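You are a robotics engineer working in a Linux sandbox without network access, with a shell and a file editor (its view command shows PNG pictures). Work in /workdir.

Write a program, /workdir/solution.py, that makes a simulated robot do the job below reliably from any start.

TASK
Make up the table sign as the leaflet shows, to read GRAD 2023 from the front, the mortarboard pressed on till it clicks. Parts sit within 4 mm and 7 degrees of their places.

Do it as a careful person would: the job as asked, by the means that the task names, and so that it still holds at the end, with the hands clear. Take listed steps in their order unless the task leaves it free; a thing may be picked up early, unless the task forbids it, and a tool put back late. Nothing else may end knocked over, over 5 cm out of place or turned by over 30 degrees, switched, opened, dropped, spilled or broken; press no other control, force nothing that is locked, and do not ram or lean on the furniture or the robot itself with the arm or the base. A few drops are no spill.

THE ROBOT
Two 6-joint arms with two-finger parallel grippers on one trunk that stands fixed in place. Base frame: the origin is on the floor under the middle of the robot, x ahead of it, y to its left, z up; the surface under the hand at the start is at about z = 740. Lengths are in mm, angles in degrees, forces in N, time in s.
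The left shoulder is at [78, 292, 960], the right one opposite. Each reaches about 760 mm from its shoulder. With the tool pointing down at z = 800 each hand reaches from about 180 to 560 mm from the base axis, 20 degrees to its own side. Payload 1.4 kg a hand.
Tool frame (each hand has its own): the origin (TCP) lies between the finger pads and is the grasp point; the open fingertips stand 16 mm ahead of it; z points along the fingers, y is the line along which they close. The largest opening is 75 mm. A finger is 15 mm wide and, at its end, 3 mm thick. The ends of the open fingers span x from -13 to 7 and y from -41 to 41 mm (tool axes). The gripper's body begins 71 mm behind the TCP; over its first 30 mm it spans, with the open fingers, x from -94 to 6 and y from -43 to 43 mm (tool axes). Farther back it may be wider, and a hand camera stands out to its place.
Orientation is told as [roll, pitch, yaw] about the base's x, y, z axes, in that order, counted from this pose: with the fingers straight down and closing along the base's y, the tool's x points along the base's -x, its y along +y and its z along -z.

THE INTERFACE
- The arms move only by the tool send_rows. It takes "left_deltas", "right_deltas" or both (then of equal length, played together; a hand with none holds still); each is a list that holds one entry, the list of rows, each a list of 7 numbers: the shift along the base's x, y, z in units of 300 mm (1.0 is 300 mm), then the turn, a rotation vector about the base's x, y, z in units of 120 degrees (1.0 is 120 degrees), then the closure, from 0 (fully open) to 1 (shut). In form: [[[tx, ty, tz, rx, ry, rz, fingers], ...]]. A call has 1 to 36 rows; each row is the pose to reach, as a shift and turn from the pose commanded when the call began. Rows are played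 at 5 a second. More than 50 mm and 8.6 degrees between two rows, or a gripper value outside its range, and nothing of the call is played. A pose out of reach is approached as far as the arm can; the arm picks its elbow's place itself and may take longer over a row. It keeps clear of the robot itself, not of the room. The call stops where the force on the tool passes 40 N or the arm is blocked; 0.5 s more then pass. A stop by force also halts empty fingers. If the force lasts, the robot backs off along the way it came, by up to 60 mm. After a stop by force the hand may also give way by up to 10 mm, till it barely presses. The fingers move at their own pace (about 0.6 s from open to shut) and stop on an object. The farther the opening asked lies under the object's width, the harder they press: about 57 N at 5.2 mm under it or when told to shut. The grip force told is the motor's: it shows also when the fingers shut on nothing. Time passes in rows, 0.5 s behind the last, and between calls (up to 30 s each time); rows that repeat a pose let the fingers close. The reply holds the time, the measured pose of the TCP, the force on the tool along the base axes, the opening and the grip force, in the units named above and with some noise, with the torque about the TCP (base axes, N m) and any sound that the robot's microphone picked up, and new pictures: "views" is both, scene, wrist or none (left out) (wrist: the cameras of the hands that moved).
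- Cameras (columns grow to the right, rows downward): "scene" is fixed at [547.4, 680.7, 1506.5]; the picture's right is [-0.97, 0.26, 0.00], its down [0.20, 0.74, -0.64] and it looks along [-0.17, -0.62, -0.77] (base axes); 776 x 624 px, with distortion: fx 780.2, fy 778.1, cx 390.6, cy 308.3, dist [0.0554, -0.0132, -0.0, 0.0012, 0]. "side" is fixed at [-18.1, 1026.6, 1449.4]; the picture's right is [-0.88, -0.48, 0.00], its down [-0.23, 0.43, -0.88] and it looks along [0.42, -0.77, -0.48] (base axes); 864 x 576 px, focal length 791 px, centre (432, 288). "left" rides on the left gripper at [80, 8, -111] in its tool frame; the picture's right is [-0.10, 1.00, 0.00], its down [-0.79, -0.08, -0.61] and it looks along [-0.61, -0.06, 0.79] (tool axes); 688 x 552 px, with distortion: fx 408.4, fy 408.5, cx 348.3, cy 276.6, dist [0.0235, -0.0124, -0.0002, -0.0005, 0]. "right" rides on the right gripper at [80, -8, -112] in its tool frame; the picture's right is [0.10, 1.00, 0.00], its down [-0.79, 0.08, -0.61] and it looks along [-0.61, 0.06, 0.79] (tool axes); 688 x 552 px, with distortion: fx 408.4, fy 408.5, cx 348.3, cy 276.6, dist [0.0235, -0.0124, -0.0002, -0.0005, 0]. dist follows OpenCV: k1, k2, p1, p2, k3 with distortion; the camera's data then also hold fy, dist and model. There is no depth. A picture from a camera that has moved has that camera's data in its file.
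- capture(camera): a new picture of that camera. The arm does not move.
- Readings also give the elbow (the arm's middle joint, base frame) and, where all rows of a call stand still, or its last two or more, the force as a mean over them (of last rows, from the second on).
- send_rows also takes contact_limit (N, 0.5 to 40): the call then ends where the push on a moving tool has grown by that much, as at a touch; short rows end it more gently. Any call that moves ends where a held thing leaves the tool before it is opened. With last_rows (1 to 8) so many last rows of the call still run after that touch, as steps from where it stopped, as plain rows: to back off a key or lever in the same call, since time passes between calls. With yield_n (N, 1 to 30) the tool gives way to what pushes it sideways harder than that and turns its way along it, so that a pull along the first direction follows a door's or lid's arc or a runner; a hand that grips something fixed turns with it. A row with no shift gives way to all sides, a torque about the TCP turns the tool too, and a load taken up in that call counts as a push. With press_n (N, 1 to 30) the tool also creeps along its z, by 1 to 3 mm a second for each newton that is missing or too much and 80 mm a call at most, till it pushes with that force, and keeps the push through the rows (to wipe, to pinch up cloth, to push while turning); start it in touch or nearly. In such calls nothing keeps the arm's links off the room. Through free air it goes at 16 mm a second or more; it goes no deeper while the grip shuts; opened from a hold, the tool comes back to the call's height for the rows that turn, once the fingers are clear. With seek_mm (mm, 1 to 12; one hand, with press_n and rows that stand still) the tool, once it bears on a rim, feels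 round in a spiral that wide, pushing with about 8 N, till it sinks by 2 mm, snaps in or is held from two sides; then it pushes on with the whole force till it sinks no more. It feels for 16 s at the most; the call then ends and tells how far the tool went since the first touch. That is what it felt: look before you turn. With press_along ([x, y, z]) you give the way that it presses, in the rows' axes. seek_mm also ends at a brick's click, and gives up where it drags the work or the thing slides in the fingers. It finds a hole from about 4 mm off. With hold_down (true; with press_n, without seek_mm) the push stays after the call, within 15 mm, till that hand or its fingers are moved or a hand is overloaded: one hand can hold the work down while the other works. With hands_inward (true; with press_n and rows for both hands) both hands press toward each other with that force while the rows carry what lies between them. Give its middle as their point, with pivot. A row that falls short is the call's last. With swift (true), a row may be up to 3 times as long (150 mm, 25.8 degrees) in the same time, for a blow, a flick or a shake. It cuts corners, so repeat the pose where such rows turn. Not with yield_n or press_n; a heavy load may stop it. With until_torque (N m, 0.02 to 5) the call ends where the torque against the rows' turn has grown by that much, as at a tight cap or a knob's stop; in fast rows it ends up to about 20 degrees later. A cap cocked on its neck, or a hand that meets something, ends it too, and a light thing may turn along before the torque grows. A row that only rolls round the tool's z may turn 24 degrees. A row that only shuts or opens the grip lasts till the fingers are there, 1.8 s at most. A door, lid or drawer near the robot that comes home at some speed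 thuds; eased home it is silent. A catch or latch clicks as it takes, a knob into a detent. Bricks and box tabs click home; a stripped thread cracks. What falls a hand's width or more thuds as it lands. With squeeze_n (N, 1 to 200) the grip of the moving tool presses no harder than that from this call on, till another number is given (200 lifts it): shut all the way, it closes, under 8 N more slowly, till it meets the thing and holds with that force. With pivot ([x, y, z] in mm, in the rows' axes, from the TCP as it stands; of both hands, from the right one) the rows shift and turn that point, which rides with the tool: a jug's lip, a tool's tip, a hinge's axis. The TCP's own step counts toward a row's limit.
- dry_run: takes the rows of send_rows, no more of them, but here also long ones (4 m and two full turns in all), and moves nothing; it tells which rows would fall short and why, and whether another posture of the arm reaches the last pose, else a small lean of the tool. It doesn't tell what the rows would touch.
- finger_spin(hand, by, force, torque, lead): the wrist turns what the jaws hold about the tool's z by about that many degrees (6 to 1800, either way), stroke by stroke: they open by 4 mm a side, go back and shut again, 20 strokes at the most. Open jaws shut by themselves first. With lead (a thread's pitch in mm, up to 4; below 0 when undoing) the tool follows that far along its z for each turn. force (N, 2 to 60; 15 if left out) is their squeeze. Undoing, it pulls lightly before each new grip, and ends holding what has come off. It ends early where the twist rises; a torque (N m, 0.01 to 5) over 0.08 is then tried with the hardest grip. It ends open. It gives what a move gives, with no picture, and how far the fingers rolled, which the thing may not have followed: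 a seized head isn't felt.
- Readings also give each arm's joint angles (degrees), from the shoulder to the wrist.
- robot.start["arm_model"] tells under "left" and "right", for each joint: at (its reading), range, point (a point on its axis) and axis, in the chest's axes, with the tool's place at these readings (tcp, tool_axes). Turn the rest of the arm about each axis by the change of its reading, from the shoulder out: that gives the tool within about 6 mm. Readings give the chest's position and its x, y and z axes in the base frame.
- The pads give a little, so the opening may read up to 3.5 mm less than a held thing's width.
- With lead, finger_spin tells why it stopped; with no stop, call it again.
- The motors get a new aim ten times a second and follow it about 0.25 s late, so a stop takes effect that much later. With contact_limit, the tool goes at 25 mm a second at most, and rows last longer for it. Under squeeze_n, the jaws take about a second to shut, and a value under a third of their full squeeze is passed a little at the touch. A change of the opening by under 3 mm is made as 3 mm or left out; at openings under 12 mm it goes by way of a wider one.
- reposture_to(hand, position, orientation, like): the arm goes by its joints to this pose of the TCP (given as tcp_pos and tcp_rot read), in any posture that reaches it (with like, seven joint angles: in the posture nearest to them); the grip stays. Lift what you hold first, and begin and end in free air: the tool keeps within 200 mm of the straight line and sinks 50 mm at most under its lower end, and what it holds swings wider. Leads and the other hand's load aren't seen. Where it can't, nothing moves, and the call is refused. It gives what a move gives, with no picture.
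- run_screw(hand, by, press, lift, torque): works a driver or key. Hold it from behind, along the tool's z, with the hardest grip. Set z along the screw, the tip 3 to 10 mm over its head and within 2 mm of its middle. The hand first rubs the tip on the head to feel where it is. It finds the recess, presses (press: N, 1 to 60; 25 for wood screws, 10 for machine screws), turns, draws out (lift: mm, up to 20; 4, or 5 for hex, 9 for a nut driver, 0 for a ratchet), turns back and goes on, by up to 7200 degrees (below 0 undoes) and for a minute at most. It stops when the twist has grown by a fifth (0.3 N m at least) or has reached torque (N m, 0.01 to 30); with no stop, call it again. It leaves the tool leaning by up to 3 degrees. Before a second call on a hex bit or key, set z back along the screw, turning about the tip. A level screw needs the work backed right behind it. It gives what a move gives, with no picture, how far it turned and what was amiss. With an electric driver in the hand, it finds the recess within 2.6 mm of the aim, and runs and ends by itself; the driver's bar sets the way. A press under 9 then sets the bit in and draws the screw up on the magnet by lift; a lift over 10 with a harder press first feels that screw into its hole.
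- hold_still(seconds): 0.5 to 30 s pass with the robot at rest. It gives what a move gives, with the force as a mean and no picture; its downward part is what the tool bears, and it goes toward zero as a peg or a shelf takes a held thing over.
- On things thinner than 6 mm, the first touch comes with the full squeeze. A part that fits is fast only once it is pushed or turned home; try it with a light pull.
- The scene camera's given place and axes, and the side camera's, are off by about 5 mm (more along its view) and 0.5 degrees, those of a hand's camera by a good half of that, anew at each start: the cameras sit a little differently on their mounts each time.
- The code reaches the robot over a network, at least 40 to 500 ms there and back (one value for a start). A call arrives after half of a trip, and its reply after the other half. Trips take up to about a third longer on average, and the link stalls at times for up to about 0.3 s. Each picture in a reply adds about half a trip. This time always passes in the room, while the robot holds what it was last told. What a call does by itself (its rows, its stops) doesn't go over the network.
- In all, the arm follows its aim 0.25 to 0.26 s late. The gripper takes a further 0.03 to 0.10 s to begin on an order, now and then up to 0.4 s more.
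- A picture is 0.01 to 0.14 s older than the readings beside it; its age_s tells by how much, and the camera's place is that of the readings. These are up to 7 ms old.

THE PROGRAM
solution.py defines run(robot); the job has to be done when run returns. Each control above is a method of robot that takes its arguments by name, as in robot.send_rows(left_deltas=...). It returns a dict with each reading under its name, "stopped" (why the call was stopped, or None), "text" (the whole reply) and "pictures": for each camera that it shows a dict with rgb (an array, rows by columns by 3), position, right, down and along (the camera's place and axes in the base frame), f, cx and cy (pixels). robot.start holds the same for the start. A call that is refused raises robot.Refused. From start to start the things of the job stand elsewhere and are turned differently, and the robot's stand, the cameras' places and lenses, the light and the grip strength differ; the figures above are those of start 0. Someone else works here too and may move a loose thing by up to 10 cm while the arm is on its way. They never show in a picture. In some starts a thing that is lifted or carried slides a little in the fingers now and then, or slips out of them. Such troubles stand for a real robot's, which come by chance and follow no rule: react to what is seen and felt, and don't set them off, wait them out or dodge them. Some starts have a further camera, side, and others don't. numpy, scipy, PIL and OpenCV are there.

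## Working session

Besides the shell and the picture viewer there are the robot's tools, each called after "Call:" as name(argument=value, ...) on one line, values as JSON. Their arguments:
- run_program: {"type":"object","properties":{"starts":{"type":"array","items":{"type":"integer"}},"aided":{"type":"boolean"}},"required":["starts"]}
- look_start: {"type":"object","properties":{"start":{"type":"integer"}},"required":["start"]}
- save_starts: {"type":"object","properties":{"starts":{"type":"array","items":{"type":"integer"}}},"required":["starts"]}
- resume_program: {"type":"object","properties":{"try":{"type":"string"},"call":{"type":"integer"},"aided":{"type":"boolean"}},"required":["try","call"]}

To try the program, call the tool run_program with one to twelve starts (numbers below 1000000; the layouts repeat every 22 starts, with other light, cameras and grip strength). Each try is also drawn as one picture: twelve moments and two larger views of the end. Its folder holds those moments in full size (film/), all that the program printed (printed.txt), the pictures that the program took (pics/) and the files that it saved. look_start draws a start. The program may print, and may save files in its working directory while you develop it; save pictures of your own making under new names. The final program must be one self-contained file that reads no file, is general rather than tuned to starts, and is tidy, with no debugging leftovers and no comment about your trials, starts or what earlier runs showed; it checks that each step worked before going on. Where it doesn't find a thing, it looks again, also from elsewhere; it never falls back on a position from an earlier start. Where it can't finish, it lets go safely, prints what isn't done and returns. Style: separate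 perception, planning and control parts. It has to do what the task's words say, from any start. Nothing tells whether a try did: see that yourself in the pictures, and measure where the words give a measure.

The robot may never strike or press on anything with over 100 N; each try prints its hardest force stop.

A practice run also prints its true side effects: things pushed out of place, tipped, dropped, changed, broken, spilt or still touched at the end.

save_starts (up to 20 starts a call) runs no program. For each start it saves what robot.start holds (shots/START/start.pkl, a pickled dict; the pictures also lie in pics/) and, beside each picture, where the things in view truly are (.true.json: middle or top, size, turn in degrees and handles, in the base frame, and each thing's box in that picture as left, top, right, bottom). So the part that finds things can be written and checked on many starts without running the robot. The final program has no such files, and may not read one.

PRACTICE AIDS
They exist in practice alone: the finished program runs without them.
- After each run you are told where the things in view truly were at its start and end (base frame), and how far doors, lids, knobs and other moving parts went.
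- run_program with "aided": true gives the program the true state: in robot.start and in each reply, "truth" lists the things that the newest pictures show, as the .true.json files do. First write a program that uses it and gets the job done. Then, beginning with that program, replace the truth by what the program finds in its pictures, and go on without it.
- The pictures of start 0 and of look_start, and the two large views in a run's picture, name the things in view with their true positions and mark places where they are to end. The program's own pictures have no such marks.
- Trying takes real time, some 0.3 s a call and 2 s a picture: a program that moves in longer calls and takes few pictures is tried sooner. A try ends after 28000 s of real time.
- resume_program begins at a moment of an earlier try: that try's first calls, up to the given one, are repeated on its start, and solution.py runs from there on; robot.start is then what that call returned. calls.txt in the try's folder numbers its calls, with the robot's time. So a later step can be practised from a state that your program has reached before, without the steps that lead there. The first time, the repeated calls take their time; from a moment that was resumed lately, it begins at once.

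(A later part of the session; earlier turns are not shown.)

```bash
cd /workdir; cat src/i_job.py
```

```text
# ======================================================================================
# The job
# ======================================================================================

MOST_SETBACKS, MOST_DOUBTS = 14, 3
SURVEY_SPOTS = ((520, 0), (500, 280), (330, 0), (650, 120), (330, 300), (640, 400))
# Where, beside its seat, a part is tried in turn till it goes in.
PROBES = ((0, 0), (0, 0), (0, 1.3), (0, -1.3), (1.5, 0), (-1.5, 0))
PRESS_FORCES = (10, 15, 20, 25, 30, 35)


class Job:
    def __init__(self, robot):
        self.start = robot.start
        self.world = World(robot.start)
        self.planner = Planner(self.world)
        self.rig = Rig(robot, self.world, self.planner)
        self.plinth, self.arms = self.world.plinth, self.world.arms
        self.grasp = None
        self.setbacks = 0
        self.finished = False

    def run(self):
        pictures = [self.world.develop(name, self.start["pictures"][name]) for name in CAMERAS]
        self.world.find_leaflet(pictures)
        for picture in pictures:
            self.attempt(self.world.observe, picture)
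        for hand in HANDS:
            self.attempt(self.seek_leaflet, hand, pictures)
        fewest, troubles, doubts = len(SEATS), 0, 0
        while not self.finished and self.setbacks < MOST_SETBACKS:
            if not self.attempt(self.advance):
                troubles, doubts = troubles + 1, doubts + 1
            self.setbacks += 1
            if len(self.steps_left()) < fewest:
                fewest, troubles, doubts, self.setbacks = len(self.steps_left()), 0, 0, 0
            self.planner.unrest = np.clip(2.0 * (troubles - 1), 0, 8)
            if doubts >= MOST_DOUBTS and not self.held() and self.attempt(self.start_afresh):
                doubts = 0
        if self.finished:
            print("The sign is made up.")
        else:
            self.give_up()

    @staticmethod
    def attempt(action, *arguments):
        """Tells whether an action went through; whatever goes wrong, the job goes on from there."""
        try:
            action(*arguments)
        except Exception as trouble:
            print(f"{type(trouble).__name__}: {trouble}")
            return False
        return True

    def start_afresh(self):
        """Trouble that keeps coming may lie in what has been learnt, so that is learnt anew."""
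        for hand in HANDS:
            self.rig.park(hand)
        self.world.start_afresh()

    def give_up(self):
        for hand in HANDS:
            part = self.world.held(hand)
            if part is not None and not self.attempt(self.lay_down, part, KINDS.index(part.kind)):
                self.attempt(self.let_go, part)
            self.attempt(self.rig.park, hand)
        print("Not in place:", ", ".join(KINDS[step] for step in self.steps_left()) or "unchecked")

    def held(self):
        return self.world.held("left") or self.world.held("right")

    def steps_left(self):
        return [step for step, kind in enumerate(KINDS)
                if self.world.occupant(step) is None or (kind == "cap" and not self.rig.clicked)]

    def parts_left(self):
        """The parts that aren't seated yet, by step. Of two alike, each goes to the far seat."""
        steps = self.steps_left()
        seated = [self.world.occupant(step) for step in range(len(SEATS)) if step not in steps]
        loose = [part for part in self.world.parts if part not in seated]
        loose.sort(key=lambda part: -part.middle[1] if part.known else 0)
        parts = {}
        for step in sorted(steps, key=lambda step: (self.plinth.pose @ SEATS[step][1])[1, 3]):
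            parts[step] = next(part for part in loose
                               if part.kind == KINDS[step] and part not in parts.values())
        return dict(sorted(parts.items()))

    def advance(self):
        """Does the next thing that is needed."""
        held = self.held()
        if held is None or not self.plinth.known:
            self.survey()
        parts = self.parts_left()
        if held is not None:
            steps = [step for step in parts if KINDS[step] == held.kind]
            if steps[0] == min(parts) and self.setbacks % 4 != 3:
                self.deliver(held, steps[0])
            else:
                self.lay_down(held, steps[0])
        elif not parts:
            self.finished = True
        elif not self.planner.seats_in_reach(parts, self.plinth.pose):
            self.move_plinth(parts)
        else:
            self.fetch(parts[min(parts)], min(parts))

    def fetch(self, part, step):
        if not part.known:
            raise Trouble(f"can't find the {part.kind}")
        pick = self.planner.delivery(part, step)
        if pick is None:
            self.relocate(part, step)
        else:
            self.pick(part, pick)
            self.deliver(part, step)

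    # ----- Looking

    def seek_leaflet(self, hand, pictures):
        """Adds a look at the back of the table to the pictures, if they don't show the leaflet."""
        if not self.world.leaflet.known and self.watch(hand, (700, 0, TABLE_Z + 110), 400, X):
            pictures.append(self.rig.picture(hand))
            self.world.find_leaflet(pictures)
            self.rig.park(hand)

    def survey(self):
        """Looks over the table from the parked hands, and from elsewhere for what is missing."""
        for hand in HANDS:
            self.rig.park(hand)
        self.rig.look(CAMERAS)
        for (x, y), hand in itertools.product(SURVEY_SPOTS, HANDS):
            if not all(thing.known for thing in self.world.things):
                self.glance(hand, (x, y * side_of(hand), TABLE_Z))
        for hand in HANDS:
            if not self.plinth.known:
                raise Trouble("can't find the plinth")
            if hand not in self.plinth.witnesses:
                self.glance(hand, self.plinth.middle)

    def glance(self, hand, target):
        if not self.world.held(hand) and self.watch(hand, target, 330, thing=self.plinth):
            self.rig.look([hand, "scene"])
            self.rig.park(hand)

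    def watch(self, hand, target, distance, facing=None, thing=None):
        """Brings a free hand's camera to bear on a point; gives the cameras that do."""
        viewpoints = self.planner.viewpoints(hand, np.array(target), distance, facing, thing)
        for q in itertools.islice(viewpoints, 3):
            if self.planner.route(hand, q, FULL_OPENING) is not None:
                self.rig.travel(hand, q, FULL_OPENING)
                return [hand]
        return []

    def watch_face(self, hand, part):
        return self.watch(hand, part.middle, 190, part.pose[:3, 1], part)

    def check(self, cameras, *things):
        """Looks at things that have to be in view for the work to go on."""
        seen = self.rig.look(cameras, things)
        for thing in things:
            if thing not in seen or not thing.known:
                raise Trouble(f"the {thing.kind} isn't where it should be")
            self.check_hold(thing)

    def check_hold(self, thing):
        if isinstance(thing.parent, Arm) and not is_near(inverse(thing.local), self.grasp.local, 7, 8):
            raise Trouble(f"the {thing.kind} has slid in the fingers")

    # ----- Taking hold and letting go

    def come_down(self, thing, reach):
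        """Brings a hand down on a thing, looking on the way."""
        rig, hand, grasp = self.rig, reach.hand, reach.grasp
        planned = thing.pose
        rig.travel(hand, self.arms[hand].angles(shift(z=HOVER) @ planned @ grasp.local),
                   grasp.opening)
        rig.look(["scene"])
        picture = rig.picture(hand)
        score = self.world.observe(picture, [thing]).get(thing, 0)
        if thing.known and score < SURE_FIT and thing.parent is None and thing is not self.plinth:
            score = self.world.confirm(picture, thing)
        if not score:
            self.world.lose(thing)
        if not self.planner.still_free(thing, planned, reach):
            raise Trouble(f"the {thing.kind} isn't where it was")
        rig.glide(hand, shift(z=20) @ thing.pose @ grasp.local)
        if thing not in rig.look([hand], [thing]) or not self.planner.still_free(thing, planned, reach):
            self.lift(hand)
            raise Trouble(f"the {thing.kind} isn't where it was")
        rig.settle(hand, shift(z=20) @ thing.pose @ grasp.local, 2.5)
        rig.settle(hand, thing.pose @ grasp.local, 1.5)

    def close_on(self, thing, reach):
        self.come_down(thing, reach)
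        self.grasp = reach.grasp
        if not self.rig.grip(reach.hand, reach.grasp.width):
            self.release(reach.hand)
            raise Trouble(f"the {reach.hand} hand missed the {thing.kind}")

    def lift(self, hand):
        self.rig.glide(hand, shift(z=HOVER) @ self.arms[hand].pose)

    def release(self, hand):
        self.rig.set_opening(hand, self.grasp.opening)
        self.lift(hand)

    def pick(self, part, reach):
        self.close_on(part, reach)
        self.world.attach(part, reach.hand, reach.grasp.local)
        self.lift(reach.hand)
        self.rig.look([reach.hand], [part])

    def held_grasp(self, part):
        return self.grasp._replace(local=inverse(part.local))

    def lay_down(self, part, step, slide=None):
        rig, hand = self.rig, part.parent.hand
        rig.park(other(hand))
        place = self.planner.resting_place(part, step, hand, self.held_grasp(part), slide)
        if place is None:
            raise Trouble(f"found no place for the {part.kind}")
        rig.travel(hand, self.arms[hand].angles(shift(z=HOVER) @ place.tool))
        # A hand that is held up on the way down has met the table sooner than it thought.
        arrived = self.attempt(rig.settle, hand, place.tool, 2.0)
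        self.world.put(part, None, place.pose, (4, 4, 0.15, 0.1, 0.1, 4))
        if not arrived:
            rig.ease_off(hand)
        self.release(hand)
        if part not in rig.look([hand], [part]):
            self.world.lose(part)

    def let_go(self, part):
        """Lowers a part straight down till it is just over what lies below, and opens the hand."""
        hand = part.parent.hand
        drop = self.planner.room_below(hand)
        self.rig.glide(hand, shift(z=-drop) @ self.arms[hand].pose)
        self.world.lose(part)
        self.release(hand)

    # ----- Making room

    def move_plinth(self, parts):
        slide = self.planner.slide(parts)
        if slide is None:
            raise Trouble("found no way to bring the plinth within reach")
        for step in slide.in_the_way:
            self.relocate(parts[step], step, slide)
        for hand in HANDS:
            self.rig.park(hand)
        rig, plinth, hand = self.rig, self.plinth, slide.reach.hand
        self.close_on(plinth, slide.reach)
        hold = inverse(plinth.pose) @ self.arms[hand].pose
        rig.drag(hand, slide.goal @ hold)
        self.world.put(plinth, None, laid_flat(plinth.shape, self.arms[hand].pose @ inverse(hold)),
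                       (6, 6, 0.15, 0.1, 0.1, 4))
        rig.glide(hand, plinth.pose @ hold)
        self.release(hand)
        rig.look([hand], [plinth])

    def relocate(self, part, step, slide=None):
        for hand in HANDS:
            self.rig.park(hand)
        if not part.known:
            raise Trouble(f"can't find the {part.kind}")
        pick = self.planner.relocation(part, step, slide)
        if pick is None:
            self.pull(part)
            raise Trouble(f"the {part.kind} had to be drawn into the open")
        self.pick(part, pick)
        self.lay_down(part, step, slide)

    def pull(self, part):
        pull = self.planner.pull(part)
        if pull is None:
            raise Trouble(f"found no way to move the {part.kind}")
        self.come_down(part, pull.reach)
        self.world.lose(part)
        part.handled = True
        self.rig.stroke(pull.reach.hand, pull.way)
        self.lift(pull.reach.hand)
        self.rig.set_opening(pull.reach.hand, FULL_OPENING)
        self.rig.look([pull.reach.hand])

    # ----- From the hand to the seat

    def deliver(self, part, step):
        hand = part.parent.hand
        grasp = self.grasp = self.held_grasp(part)
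        if not self.planner.can_seat(step, hand, grasp):
            handover = self.planner.handover(part, hand, grasp,
                                             self.planner.seatings(step, self.plinth.pose))
            if handover is None:
                return self.lay_down(part, step)
            self.hand_over(part, handover)
        self.seat(part, step)

    def hand_over(self, part, handover):
        rig, giver = self.rig, part.parent.hand
        taker, grasp = other(giver), handover.grasp
        rig.park(taker)
        rig.travel(giver, handover.q)
        rig.look([giver], [part])
        self.check_hold(part)
        self.stand_off(taker, part, grasp)
        if part in rig.look([taker], [part]):
            rig.look([giver], [part])
            self.check_hold(part)
        else:
            self.check(self.watch_face(taker, part) or [giver], part)
            self.stand_off(taker, part, grasp)
        rig.settle(taker, part.pose @ grasp.local @ shift(z=-28), 2.5)
        rig.look([taker], [part])
        self.check_hold(part)
        rig.settle(taker, part.pose @ grasp.local, 1.5)
        if not rig.grip(taker, grasp.width):
            self.draw_back(taker, grasp.opening)
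            raise Trouble(f"the {taker} hand missed the {part.kind}")
        self.world.attach(part, taker, grasp.local)
        opening, self.grasp = self.grasp.opening, grasp
        self.draw_back(giver, opening)
        rig.look([giver, taker], [part])

    def stand_off(self, hand, part, grasp):
        q = self.arms[hand].angles(part.pose @ grasp.local @ shift(z=-STAND_OFF))
        self.rig.travel(hand, q, grasp.opening)

    def draw_back(self, hand, opening):
        self.rig.set_opening(hand, opening)
        self.rig.glide(hand, self.arms[hand].pose @ shift(z=-STAND_OFF))

    def over_seat(self, part, step, *offset):
        """The pose of the tool that holds a part so far from its seat."""
        return self.plinth.pose @ shift(*offset) @ SEATS[step][1] @ inverse(part.local)

    def height_over_seat(self, part, step):
        return (inverse(self.plinth.pose @ SEATS[step][1]) @ part.pose)[2, 3]

    def seat(self, part, step):
        """Sets a part in its seat, while the other hand's camera watches."""
        rig, hand, plinth = self.rig, part.parent.hand, self.plinth
        rig.park(other(hand))
        rig.travel(hand, self.arms[hand].angles(self.over_seat(part, step, 0, 0, HOVER - 10)))
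        rig.look([hand], [plinth, part])
        if not plinth.known:
            raise Trouble("the plinth isn't where it was")
        cameras = (self.watch_face(other(hand), part) or ["scene"]) + [hand]
        if not any(self.insert(part, step, probe, cameras) for probe in PROBES):
            self.lift(hand)
            raise Trouble(f"the {part.kind} didn't go into its seat")
        if part.kind == "cap":
            rig.glide(hand, self.over_seat(part, step, 0, 0, 0), GENTLE)
            rig.press(hand, part.local[:3, 3], PRESS_FORCES)
        else:
            rig.glide(hand, self.over_seat(part, step, 0, 0, -1), GENTLE)
        self.world.put(part, plinth, SEATS[step][1], IN_SEAT)
        self.release(hand)
        if part not in rig.look(cameras, [plinth, part]):
            self.inspect(part)

    def inspect(self, part):
        """Looks at a seated part from elsewhere, and gives it up for lost if it isn't seen."""
        for hand in HANDS:
            self.rig.park(other(hand))
            if not part.known or part in self.rig.look(self.watch_face(hand, part), [self.plinth, part]):
                return
        self.world.lose(part)

    def insert(self, part, step, probe, cameras):
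        """Lowers a part a little way into its seat, and tells whether it went in."""
        rig, hand, foot = self.rig, part.parent.hand, part.local[:3, 3]
        mouth = PIN_TOP - POST_TOP if part.kind == "cap" else FOOT
        self.check(cameras, self.plinth, part)
        if not is_near(self.over_seat(part, step, 0, 0, mouth), self.arms[hand].pose, 60, 25):
            raise Trouble("the plinth isn't where it was")
        rig.settle(hand, self.over_seat(part, step, 0, 0, mouth + 6), 2.0, foot, slack=1.5)
        rig.look([hand], [self.plinth, part])
        if not self.plinth.known:
            raise Trouble("the plinth isn't where it was")
        rig.settle(hand, self.over_seat(part, step, *probe, mouth + 3.5), 0.9, foot, slack=3)
        rig.glide(hand, self.over_seat(part, step, *probe, mouth - 9), GENTLE)
        if self.height_over_seat(part, step) > mouth - 5:
            rig.wiggle(hand, foot)
        if self.height_over_seat(part, step) < mouth - 5:
            return True
        rig.glide(hand, self.over_seat(part, step, 0, 0, mouth + 8))
        return False


def run(robot):
    Job(robot).run()
```

Call:
run_program(starts=[129,141,200,201,202,203,204,205,206,207,208,209])

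```text
start 129: the program ran to its end; ended at 948 s after 477 calls; force stops 0; side effects: none; picture: runs/026_start129/film.png
truly, at the start (base frame, mm): sign plinth middle [590.0, -41.0, 779.0], turned 116.0 degrees; g-shaped letter middle [584.0, -422.0, 748.0], turned -83.0 degrees; r-shaped letter middle [582.0, 175.0, 748.0], turned -89.0 degrees; a-shaped letter middle [657.0, -249.0, 748.0], turned -86.0 degrees; d-shaped letter middle [566.0, 258.0, 748.0], turned -97.0 degrees; two-shaped numeral middle [476.0, -287.0, 748.0], turned -108.0 degrees; zero-shaped numeral middle [379.0, 221.0, 748.0], turned -59.0 degrees; two-shaped numeral middle [358.0, 58.0, 748.0], turned -58.0 degrees; three-shaped numeral middle [380.0, -243.0, 748.0], turned -49.0 degrees; mortarboard middle [383.0, -108.0, 751.0], turned 73.0 degrees
truly, at the end (base frame, mm): sign plinth middle [337.0, -13.0, 779.0], turned 97.0 degrees; g-shaped letter middle [318.0, -115.0, 846.0], turned 97.0 degrees; r-shaped letter middle [310.0, -49.0, 846.0], turned 97.0 degrees; a-shaped letter middle [303.0, 16.0, 846.0], turned 96.0 degrees; d-shaped letter middle [295.0, 81.0, 846.0], turned 96.0 degrees; two-shaped numeral middle [368.0, -19.0, 781.0], turned 96.0 degrees; zero-shaped numeral middle [373.0, -68.0, 781.0], turned 97.0 degrees; two-shaped numeral middle [379.0, -118.0, 781.0], turned 97.0 degrees; three-shaped numeral middle [362.0, 31.0, 781.0], turned 97.0 degrees; mortarboard middle [362.0, 95.0, 791.0], turned 97.0 degrees
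The sign is made up.
calls 477 pics 191 clock 946 cpu 87

start 141: the program ran to its end; ended at 822 s after 444 calls; force stops 0; side effects: none; picture: runs/026_start141/film.png
truly, at the start (base frame, mm): sign plinth middle [572.0, -80.0, 779.0], turned -93.0 degrees; g-shaped letter middle [589.0, -406.0, 748.0], turned -128.0 degrees; r-shaped letter middle [629.0, 156.0, 748.0], turned -97.0 degrees; a-shaped letter middle [565.0, -311.0, 748.0], turned -92.0 degrees; d-shaped letter middle [584.0, 256.0, 748.0], turned -100.0 degrees; two-shaped numeral middle [329.0, -236.0, 748.0], turned -76.0 degrees; zero-shaped numeral middle [467.0, 241.0, 748.0], turned -75.0 degrees; two-shaped numeral middle [479.0, 167.0, 748.0], turned -92.0 degrees; three-shaped numeral middle [402.0, -310.0, 748.0], turned -83.0 degrees; mortarboard middle [424.0, -169.0, 751.0], turned -11.0 degrees
truly, at the end (base frame, mm): sign plinth middle [362.0, -22.0, 779.0], turned -74.0 degrees; g-shaped letter middle [364.0, 81.0, 846.0], turned -74.0 degrees; r-shaped letter middle [382.0, 18.0, 846.0], turned -75.0 degrees; a-shaped letter middle [400.0, -46.0, 846.0], turned -74.0 degrees; d-shaped letter middle [419.0, -109.0, 846.0], turned -74.0 degrees; two-shaped numeral middle [304.0, 74.0, 781.0], turned -74.0 degrees; zero-shaped numeral middle [318.0, 26.0, 781.0], turned -74.0 degrees; two-shaped numeral middle [331.0, -22.0, 781.0], turned -74.0 degrees; three-shaped numeral middle [345.0, -70.0, 781.0], turned -74.0 degrees; mortarboard middle [355.0, -133.0, 791.0], turned -74.0 degrees
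The sign is made up.
calls 444 pics 183 clock 820 cpu 80

start 200: the program ran to its end; ended at 981 s after 486 calls; force stops 0; side effects: none; picture: runs/026_start200/film.png
truly, at the start (base frame, mm): sign plinth middle [516.0, 48.0, 779.0], turned -89.0 degrees; g-shaped letter middle [605.0, -293.0, 748.0], turned -122.0 degrees; r-shaped letter middle [562.0, 271.0, 748.0], turned -97.0 degrees; a-shaped letter middle [610.0, -167.0, 748.0], turned -49.0 degrees; d-shaped letter middle [577.0, 398.0, 748.0], turned -114.0 degrees; two-shaped numeral middle [399.0, -189.0, 748.0], turned -112.0 degrees; zero-shaped numeral middle [435.0, 334.0, 748.0], turned -103.0 degrees; two-shaped numeral middle [388.0, 223.0, 748.0], turned -123.0 degrees; three-shaped numeral middle [487.0, -186.0, 748.0], turned -75.0 degrees; mortarboard middle [390.0, -44.0, 751.0], turned 177.0 degrees
truly, at the end (base frame, mm): sign plinth middle [353.0, 44.0, 779.0], turned -68.0 degrees; g-shaped letter middle [344.0, 146.0, 846.0], turned -68.0 degrees; r-shaped letter middle [369.0, 85.0, 846.0], turned -69.0 degrees; a-shaped letter middle [393.0, 24.0, 846.0], turned -68.0 degrees; d-shaped letter middle [417.0, -38.0, 846.0], turned -68.0 degrees; two-shaped numeral middle [285.0, 134.0, 781.0], turned -68.0 degrees; zero-shaped numeral middle [303.0, 88.0, 781.0], turned -68.0 degrees; two-shaped numeral middle [322.0, 41.0, 781.0], turned -69.0 degrees; three-shaped numeral middle [340.0, -6.0, 781.0], turned -68.0 degrees; mortarboard middle [356.0, -67.0, 791.0], turned -68.0 degrees
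Trouble: the plinth isn't where it was
Trouble: the R slipped from the left hand
The sign is made up.
calls 486 pics 203 clock 979 cpu 93

start 201: the program ran to its end; ended at 833 s after 481 calls; force stops 0; side effects: none; picture: runs/026_start201/film.png
truly, at the start (base frame, mm): sign plinth middle [525.0, -116.0, 779.0], turned -172.0 degrees; g-shaped letter middle [551.0, -508.0, 748.0], turned -66.0 degrees; r-shaped letter middle [659.0, 42.0, 748.0], turned -65.0 degrees; a-shaped letter middle [487.0, -261.0, 748.0], turned -109.0 degrees; d-shaped letter middle [628.0, 180.0, 748.0], turned -76.0 degrees; two-shaped numeral middle [405.0, -352.0, 748.0], turned -134.0 degrees; zero-shaped numeral middle [555.0, 93.0, 748.0], turned -82.0 degrees; two-shaped numeral middle [406.0, 70.0, 748.0], turned -70.0 degrees; three-shaped numeral middle [546.0, -409.0, 748.0], turned -87.0 degrees; mortarboard middle [289.0, -209.0, 751.0], turned -69.0 degrees
truly, at the end (base frame, mm): sign plinth middle [360.0, -32.0, 779.0], turned 127.0 degrees; g-shaped letter middle [397.0, -128.0, 846.0], turned 127.0 degrees; r-shaped letter middle [356.0, -76.0, 846.0], turned 127.0 degrees; a-shaped letter middle [316.0, -24.0, 846.0], turned 127.0 degrees; d-shaped letter middle [276.0, 28.0, 846.0], turned 127.0 degrees; two-shaped numeral middle [389.0, -21.0, 781.0], turned 127.0 degrees; zero-shaped numeral middle [420.0, -61.0, 781.0], turned 127.0 degrees; two-shaped numeral middle [450.0, -100.0, 781.0], turned 127.0 degrees; three-shaped numeral middle [359.0, 19.0, 781.0], turned 127.0 degrees; mortarboard middle [327.0, 74.0, 791.0], turned 127.0 degrees
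The sign is made up.
calls 481 pics 201 clock 833 cpu 83

start 202: the program ran to its end; ended at 706 s after 425 calls; force stops 0; side effects: none; picture: runs/026_start202/film.png
truly, at the start (base frame, mm): sign plinth middle [372.0, -19.0, 779.0], turned -152.0 degrees; g-shaped letter middle [577.0, -365.0, 748.0], turned -94.0 degrees; r-shaped letter middle [626.0, 141.0, 748.0], turned -81.0 degrees; a-shaped letter middle [568.0, -265.0, 748.0], turned -89.0 degrees; d-shaped letter middle [621.0, 262.0, 748.0], turned -105.0 degrees; two-shaped numeral middle [546.0, -187.0, 748.0], turned -83.0 degrees; zero-shaped numeral middle [512.0, 269.0, 748.0], turned -111.0 degrees; two-shaped numeral middle [413.0, 164.0, 748.0], turned -89.0 degrees; three-shaped numeral middle [452.0, -252.0, 748.0], turned -102.0 degrees; mortarboard middle [329.0, -245.0, 751.0], turned -15.0 degrees
truly, at the end (base frame, mm): sign plinth middle [372.0, 2.0, 779.0], turned -171.0 degrees; g-shaped letter middle [474.0, -12.0, 846.0], turned -170.0 degrees; r-shaped letter middle [409.0, -22.0, 846.0], turned -171.0 degrees; a-shaped letter middle [344.0, -32.0, 846.0], turned -171.0 degrees; d-shaped letter middle [279.0, -43.0, 846.0], turned -171.0 degrees; two-shaped numeral middle [474.0, 49.0, 781.0], turned -171.0 degrees; zero-shaped numeral middle [425.0, 41.0, 781.0], turned -172.0 degrees; two-shaped numeral middle [376.0, 33.0, 781.0], turned -171.0 degrees; three-shaped numeral middle [326.0, 25.0, 781.0], turned -171.0 degrees; mortarboard middle [263.0, 23.0, 791.0], turned -170.0 degrees
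Trouble: the R isn't where it was
The sign is made up.
calls 425 pics 184 clock 705 cpu 79

start 203: the program ran to its end; ended at 895 s after 470 calls; force stops 0; side effects: none; picture: runs/026_start203/film.png
truly, at the start (base frame, mm): sign plinth middle [474.0, 8.0, 779.0], turned 170.0 degrees; g-shaped letter middle [711.0, -365.0, 748.0], turned -97.0 degrees; r-shaped letter middle [548.0, 169.0, 748.0], turned -98.0 degrees; a-shaped letter middle [558.0, -301.0, 748.0], turned -73.0 degrees; d-shaped letter middle [627.0, 288.0, 748.0], turned -116.0 degrees; two-shaped numeral middle [389.0, -209.0, 748.0], turned -91.0 degrees; zero-shaped numeral middle [330.0, 215.0, 748.0], turned -97.0 degrees; two-shaped numeral middle [409.0, 155.0, 748.0], turned -82.0 degrees; three-shaped numeral middle [513.0, -404.0, 748.0], turned -45.0 degrees; mortarboard middle [337.0, -140.0, 751.0], turned -95.0 degrees
truly, at the end (base frame, mm): sign plinth middle [384.0, 21.0, 779.0], turned 170.0 degrees; g-shaped letter middle [476.0, -26.0, 846.0], turned 169.0 degrees; r-shaped letter middle [411.0, -14.0, 846.0], turned 169.0 degrees; a-shaped letter middle [346.0, -2.0, 846.0], turned 170.0 degrees; d-shaped letter middle [281.0, 10.0, 846.0], turned 170.0 degrees; two-shaped numeral middle [398.0, 49.0, 781.0], turned 170.0 degrees; zero-shaped numeral middle [447.0, 40.0, 781.0], turned 170.0 degrees; two-shaped numeral middle [496.0, 32.0, 781.0], turned 170.0 degrees; three-shaped numeral middle [348.0, 58.0, 781.0], turned 170.0 degrees; mortarboard middle [288.0, 78.0, 791.0], turned 170.0 degrees
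Trouble: the plinth isn't where it was
The sign is made up.
calls 470 pics 190 clock 893 cpu 85

start 204: the program ran to its end; ended at 908 s after 461 calls; force stops 0; side effects: none; picture: runs/026_start204/film.png
truly, at the start (base frame, mm): sign plinth middle [400.0, -64.0, 779.0], turned 9.0 degrees; g-shaped letter middle [615.0, -472.0, 748.0], turned -126.0 degrees; r-shaped letter middle [619.0, 21.0, 748.0], turned -110.0 degrees; a-shaped letter middle [521.0, -270.0, 748.0], turned -102.0 degrees; d-shaped letter middle [553.0, 190.0, 748.0], turned -63.0 degrees; two-shaped numeral middle [354.0, -309.0, 748.0], turned -70.0 degrees; zero-shaped numeral middle [336.0, 90.0, 748.0], turned -86.0 degrees; two-shaped numeral middle [507.0, 100.0, 748.0], turned -74.0 degrees; three-shaped numeral middle [428.0, -440.0, 748.0], turned -60.0 degrees; mortarboard middle [419.0, -206.0, 751.0], turned -25.0 degrees
truly, at the end (base frame, mm): sign plinth middle [400.0, -64.0, 779.0], turned 9.0 degrees; g-shaped letter middle [298.0, -49.0, 846.0], turned 9.0 degrees; r-shaped letter middle [363.0, -39.0, 846.0], turned 9.0 degrees; a-shaped letter middle [428.0, -29.0, 846.0], turned 9.0 degrees; d-shaped letter middle [494.0, -19.0, 846.0], turned 9.0 degrees; two-shaped numeral middle [396.0, -95.0, 781.0], turned 9.0 degrees; zero-shaped numeral middle [347.0, -102.0, 781.0], turned 9.0 degrees; two-shaped numeral middle [297.0, -109.0, 781.0], turned 9.0 degrees; three-shaped numeral middle [445.0, -87.0, 781.0], turned 9.0 degrees; mortarboard middle [509.0, -86.0, 791.0], turned 8.0 degrees
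The sign is made up.
calls 461 pics 182 clock 907 cpu 83

start 205: the program ran to its end; ended at 907 s after 486 calls; force stops 0; side effects: none; picture: runs/026_start205/film.png
truly, at the start (base frame, mm): sign plinth middle [440.0, -111.0, 779.0], turned 171.0 degrees; g-shaped letter middle [590.0, -515.0, 748.0], turned -119.0 degrees; r-shaped letter middle [567.0, 63.0, 748.0], turned -62.0 degrees; a-shaped letter middle [570.0, -263.0, 748.0], turned -100.0 degrees; d-shaped letter middle [611.0, 168.0, 748.0], turned -68.0 degrees; two-shaped numeral middle [563.0, -434.0, 748.0], turned -86.0 degrees; zero-shaped numeral middle [482.0, 153.0, 748.0], turned -79.0 degrees; two-shaped numeral middle [405.0, 66.0, 748.0], turned -123.0 degrees; three-shaped numeral middle [478.0, -475.0, 748.0], turned -85.0 degrees; mortarboard middle [356.0, -292.0, 751.0], turned -114.0 degrees
truly, at the end (base frame, mm): sign plinth middle [440.0, -112.0, 779.0], turned 171.0 degrees; g-shaped letter middle [533.0, -157.0, 846.0], turned 171.0 degrees; r-shaped letter middle [467.0, -146.0, 846.0], turned 171.0 degrees; a-shaped letter middle [402.0, -136.0, 846.0], turned 171.0 degrees; d-shaped letter middle [337.0, -125.0, 846.0], turned 171.0 degrees; two-shaped numeral middle [453.0, -83.0, 781.0], turned 170.0 degrees; zero-shaped numeral middle [502.0, -91.0, 781.0], turned 171.0 degrees; two-shaped numeral middle [552.0, -99.0, 781.0], turned 171.0 degrees; three-shaped numeral middle [404.0, -75.0, 781.0], turned 171.0 degrees; mortarboard middle [343.0, -57.0, 791.0], turned 171.0 degrees
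Trouble: the A isn't where it was
The sign is made up.
calls 486 pics 200 clock 905 cpu 70

start 206: the program ran to its end; ended at 988 s after 575 calls; force stops 0; side effects: none; picture: runs/026_start206/film.png
truly, at the start (base frame, mm): sign plinth middle [647.0, -50.0, 779.0], turned -82.0 degrees; g-shaped letter middle [668.0, -362.0, 748.0], turned -102.0 degrees; r-shaped letter middle [484.0, 33.0, 748.0], turned -118.0 degrees; a-shaped letter middle [610.0, -259.0, 748.0], turned -86.0 degrees; d-shaped letter middle [592.0, 295.0, 748.0], turned -86.0 degrees; two-shaped numeral middle [318.0, -182.0, 748.0], turned -68.0 degrees; zero-shaped numeral middle [553.0, 227.0, 748.0], turned -101.0 degrees; two-shaped numeral middle [407.0, 139.0, 748.0], turned -122.0 degrees; three-shaped numeral middle [491.0, -315.0, 748.0], turned -77.0 degrees; mortarboard middle [461.0, -162.0, 751.0], turned -120.0 degrees
truly, at the end (base frame, mm): sign plinth middle [339.0, 30.0, 779.0], turned -65.0 degrees; g-shaped letter middle [324.0, 132.0, 846.0], turned -64.0 degrees; r-shaped letter middle [352.0, 73.0, 846.0], turned -64.0 degrees; a-shaped letter middle [381.0, 13.0, 846.0], turned -64.0 degrees; d-shaped letter middle [409.0, -46.0, 846.0], turned -64.0 degrees; two-shaped numeral middle [266.0, 116.0, 781.0], turned -65.0 degrees; zero-shaped numeral middle [287.0, 71.0, 781.0], turned -64.0 degrees; two-shaped numeral middle [308.0, 26.0, 781.0], turned -64.0 degrees; three-shaped numeral middle [330.0, -20.0, 781.0], turned -65.0 degrees; mortarboard middle [349.0, -80.0, 791.0], turned -65.0 degrees
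Trouble: the R slipped from the left hand
Trouble: the D slipped from the left hand
Trouble: the 0 slipped from the left hand
Trouble: the 3 slipped from the right hand
Trouble: the 3 had to be drawn into the open
Trouble: the 3 had to be drawn into the open
The sign is made up.
calls 575 pics 237 clock 988 cpu 116

start 207: the program ran to its end; ended at 829 s after 469 calls; force stops 0; side effects: none; picture: runs/026_start207/film.png
truly, at the start (base frame, mm): sign plinth middle [572.0, -80.0, 779.0], turned -93.0 degrees; g-shaped letter middle [589.0, -406.0, 748.0], turned -128.0 degrees; r-shaped letter middle [629.0, 156.0, 748.0], turned -97.0 degrees; a-shaped letter middle [565.0, -311.0, 748.0], turned -92.0 degrees; d-shaped letter middle [584.0, 256.0, 748.0], turned -100.0 degrees; two-shaped numeral middle [329.0, -236.0, 748.0], turned -76.0 degrees; zero-shaped numeral middle [467.0, 241.0, 748.0], turned -75.0 degrees; two-shaped numeral middle [479.0, 167.0, 748.0], turned -92.0 degrees; three-shaped numeral middle [402.0, -310.0, 748.0], turned -83.0 degrees; mortarboard middle [424.0, -169.0, 751.0], turned -11.0 degrees
truly, at the end (base frame, mm): sign plinth middle [364.0, -27.0, 779.0], turned -74.0 degrees; g-shaped letter middle [365.0, 77.0, 846.0], turned -73.0 degrees; r-shaped letter middle [383.0, 13.0, 846.0], turned -74.0 degrees; a-shaped letter middle [402.0, -50.0, 846.0], turned -74.0 degrees; d-shaped letter middle [420.0, -114.0, 846.0], turned -74.0 degrees; two-shaped numeral middle [304.0, 69.0, 781.0], turned -74.0 degrees; zero-shaped numeral middle [318.0, 21.0, 781.0], turned -74.0 degrees; two-shaped numeral middle [332.0, -26.0, 781.0], turned -73.0 degrees; three-shaped numeral middle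 [346.0, -75.0, 781.0], turned -74.0 degrees; mortarboard middle [356.0, -137.0, 791.0], turned -74.0 degrees
Trouble: the 0 has slid in the fingers
Trouble: the 2 has slid in the fingers
The sign is made up.
calls 469 pics 192 clock 828 cpu 82

start 208: the program ran to its end; ended at 864 s after 425 calls; force stops 0; side effects: none; picture: runs/026_start208/film.png
truly, at the start (base frame, mm): sign plinth middle [449.0, -90.0, 779.0], turned 175.0 degrees; g-shaped letter middle [598.0, -482.0, 748.0], turned -75.0 degrees; r-shaped letter middle [651.0, 70.0, 748.0], turned -79.0 degrees; a-shaped letter middle [660.0, -280.0, 748.0], turned -53.0 degrees; d-shaped letter middle [660.0, 161.0, 748.0], turned -87.0 degrees; two-shaped numeral middle [347.0, -262.0, 748.0], turned -108.0 degrees; zero-shaped numeral middle [547.0, 185.0, 748.0], turned -78.0 degrees; two-shaped numeral middle [399.0, 59.0, 748.0], turned -82.0 degrees; three-shaped numeral middle [466.0, -365.0, 748.0], turned -113.0 degrees; mortarboard middle [474.0, -257.0, 751.0], turned 59.0 degrees
truly, at the end (base frame, mm): sign plinth middle [449.0, -90.0, 779.0], turned 175.0 degrees; g-shaped letter middle [545.0, -129.0, 846.0], turned 174.0 degrees; r-shaped letter middle [479.0, -123.0, 846.0], turned 175.0 degrees; a-shaped letter middle [413.0, -117.0, 846.0], turned 174.0 degrees; d-shaped letter middle [347.0, -111.0, 846.0], turned 175.0 degrees; two-shaped numeral middle [461.0, -61.0, 781.0], turned 175.0 degrees; zero-shaped numeral middle [511.0, -66.0, 781.0], turned 174.0 degrees; two-shaped numeral middle [560.0, -71.0, 781.0], turned 175.0 degrees; three-shaped numeral middle [411.0, -57.0, 781.0], turned 174.0 degrees; mortarboard middle [349.0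, -43.0, 791.0], turned 175.0 degrees
The sign is made up.
calls 425 pics 182 clock 862 cpu 64

start 209: the program ran to its end; ended at 901 s after 484 calls; force stops 0; side effects: none; picture: runs/026_start209/film.png
truly, at the start (base frame, mm): sign plinth middle [574.0, 11.0, 779.0], turned -104.0 degrees; g-shaped letter middle [581.0, -309.0, 748.0], turned -100.0 degrees; r-shaped letter middle [561.0, 220.0, 748.0], turned -95.0 degrees; a-shaped letter middle [585.0, -219.0, 748.0], turned -87.0 degrees; d-shaped letter middle [588.0, 333.0, 748.0], turned -70.0 degrees; two-shaped numeral middle [359.0, -197.0, 748.0], turned -99.0 degrees; zero-shaped numeral middle [427.0, 266.0, 748.0], turned -107.0 degrees; two-shaped numeral middle [330.0, 113.0, 748.0], turned -112.0 degrees; three-shaped numeral middle [480.0, -328.0, 748.0], turned -69.0 degrees; mortarboard middle [316.0, -71.0, 751.0], turned -137.0 degrees
truly, at the end (base frame, mm): sign plinth middle [346.0, 44.0, 779.0], turned -64.0 degrees; g-shaped letter middle [330.0, 146.0, 846.0], turned -64.0 degrees; r-shaped letter middle [358.0, 87.0, 846.0], turned -64.0 degrees; a-shaped letter middle [387.0, 27.0, 846.0], turned -64.0 degrees; d-shaped letter middle [416.0, -32.0, 846.0], turned -64.0 degrees; two-shaped numeral middle [271.0, 129.0, 781.0], turned -64.0 degrees; zero-shaped numeral middle [293.0, 84.0, 781.0], turned -64.0 degrees; two-shaped numeral middle [315.0, 39.0, 781.0], turned -64.0 degrees; three-shaped numeral middle [337.0, -6.0, 781.0], turned -64.0 degrees; mortarboard middle [357.0, -66.0, 791.0], turned -64.0 degrees
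Trouble: the R has slid in the fingers
Trouble: the R isn't where it should be
Trouble: the 0 has slid in the fingers
The sign is made up.
calls 484 pics 200 clock 900 cpu 98
```

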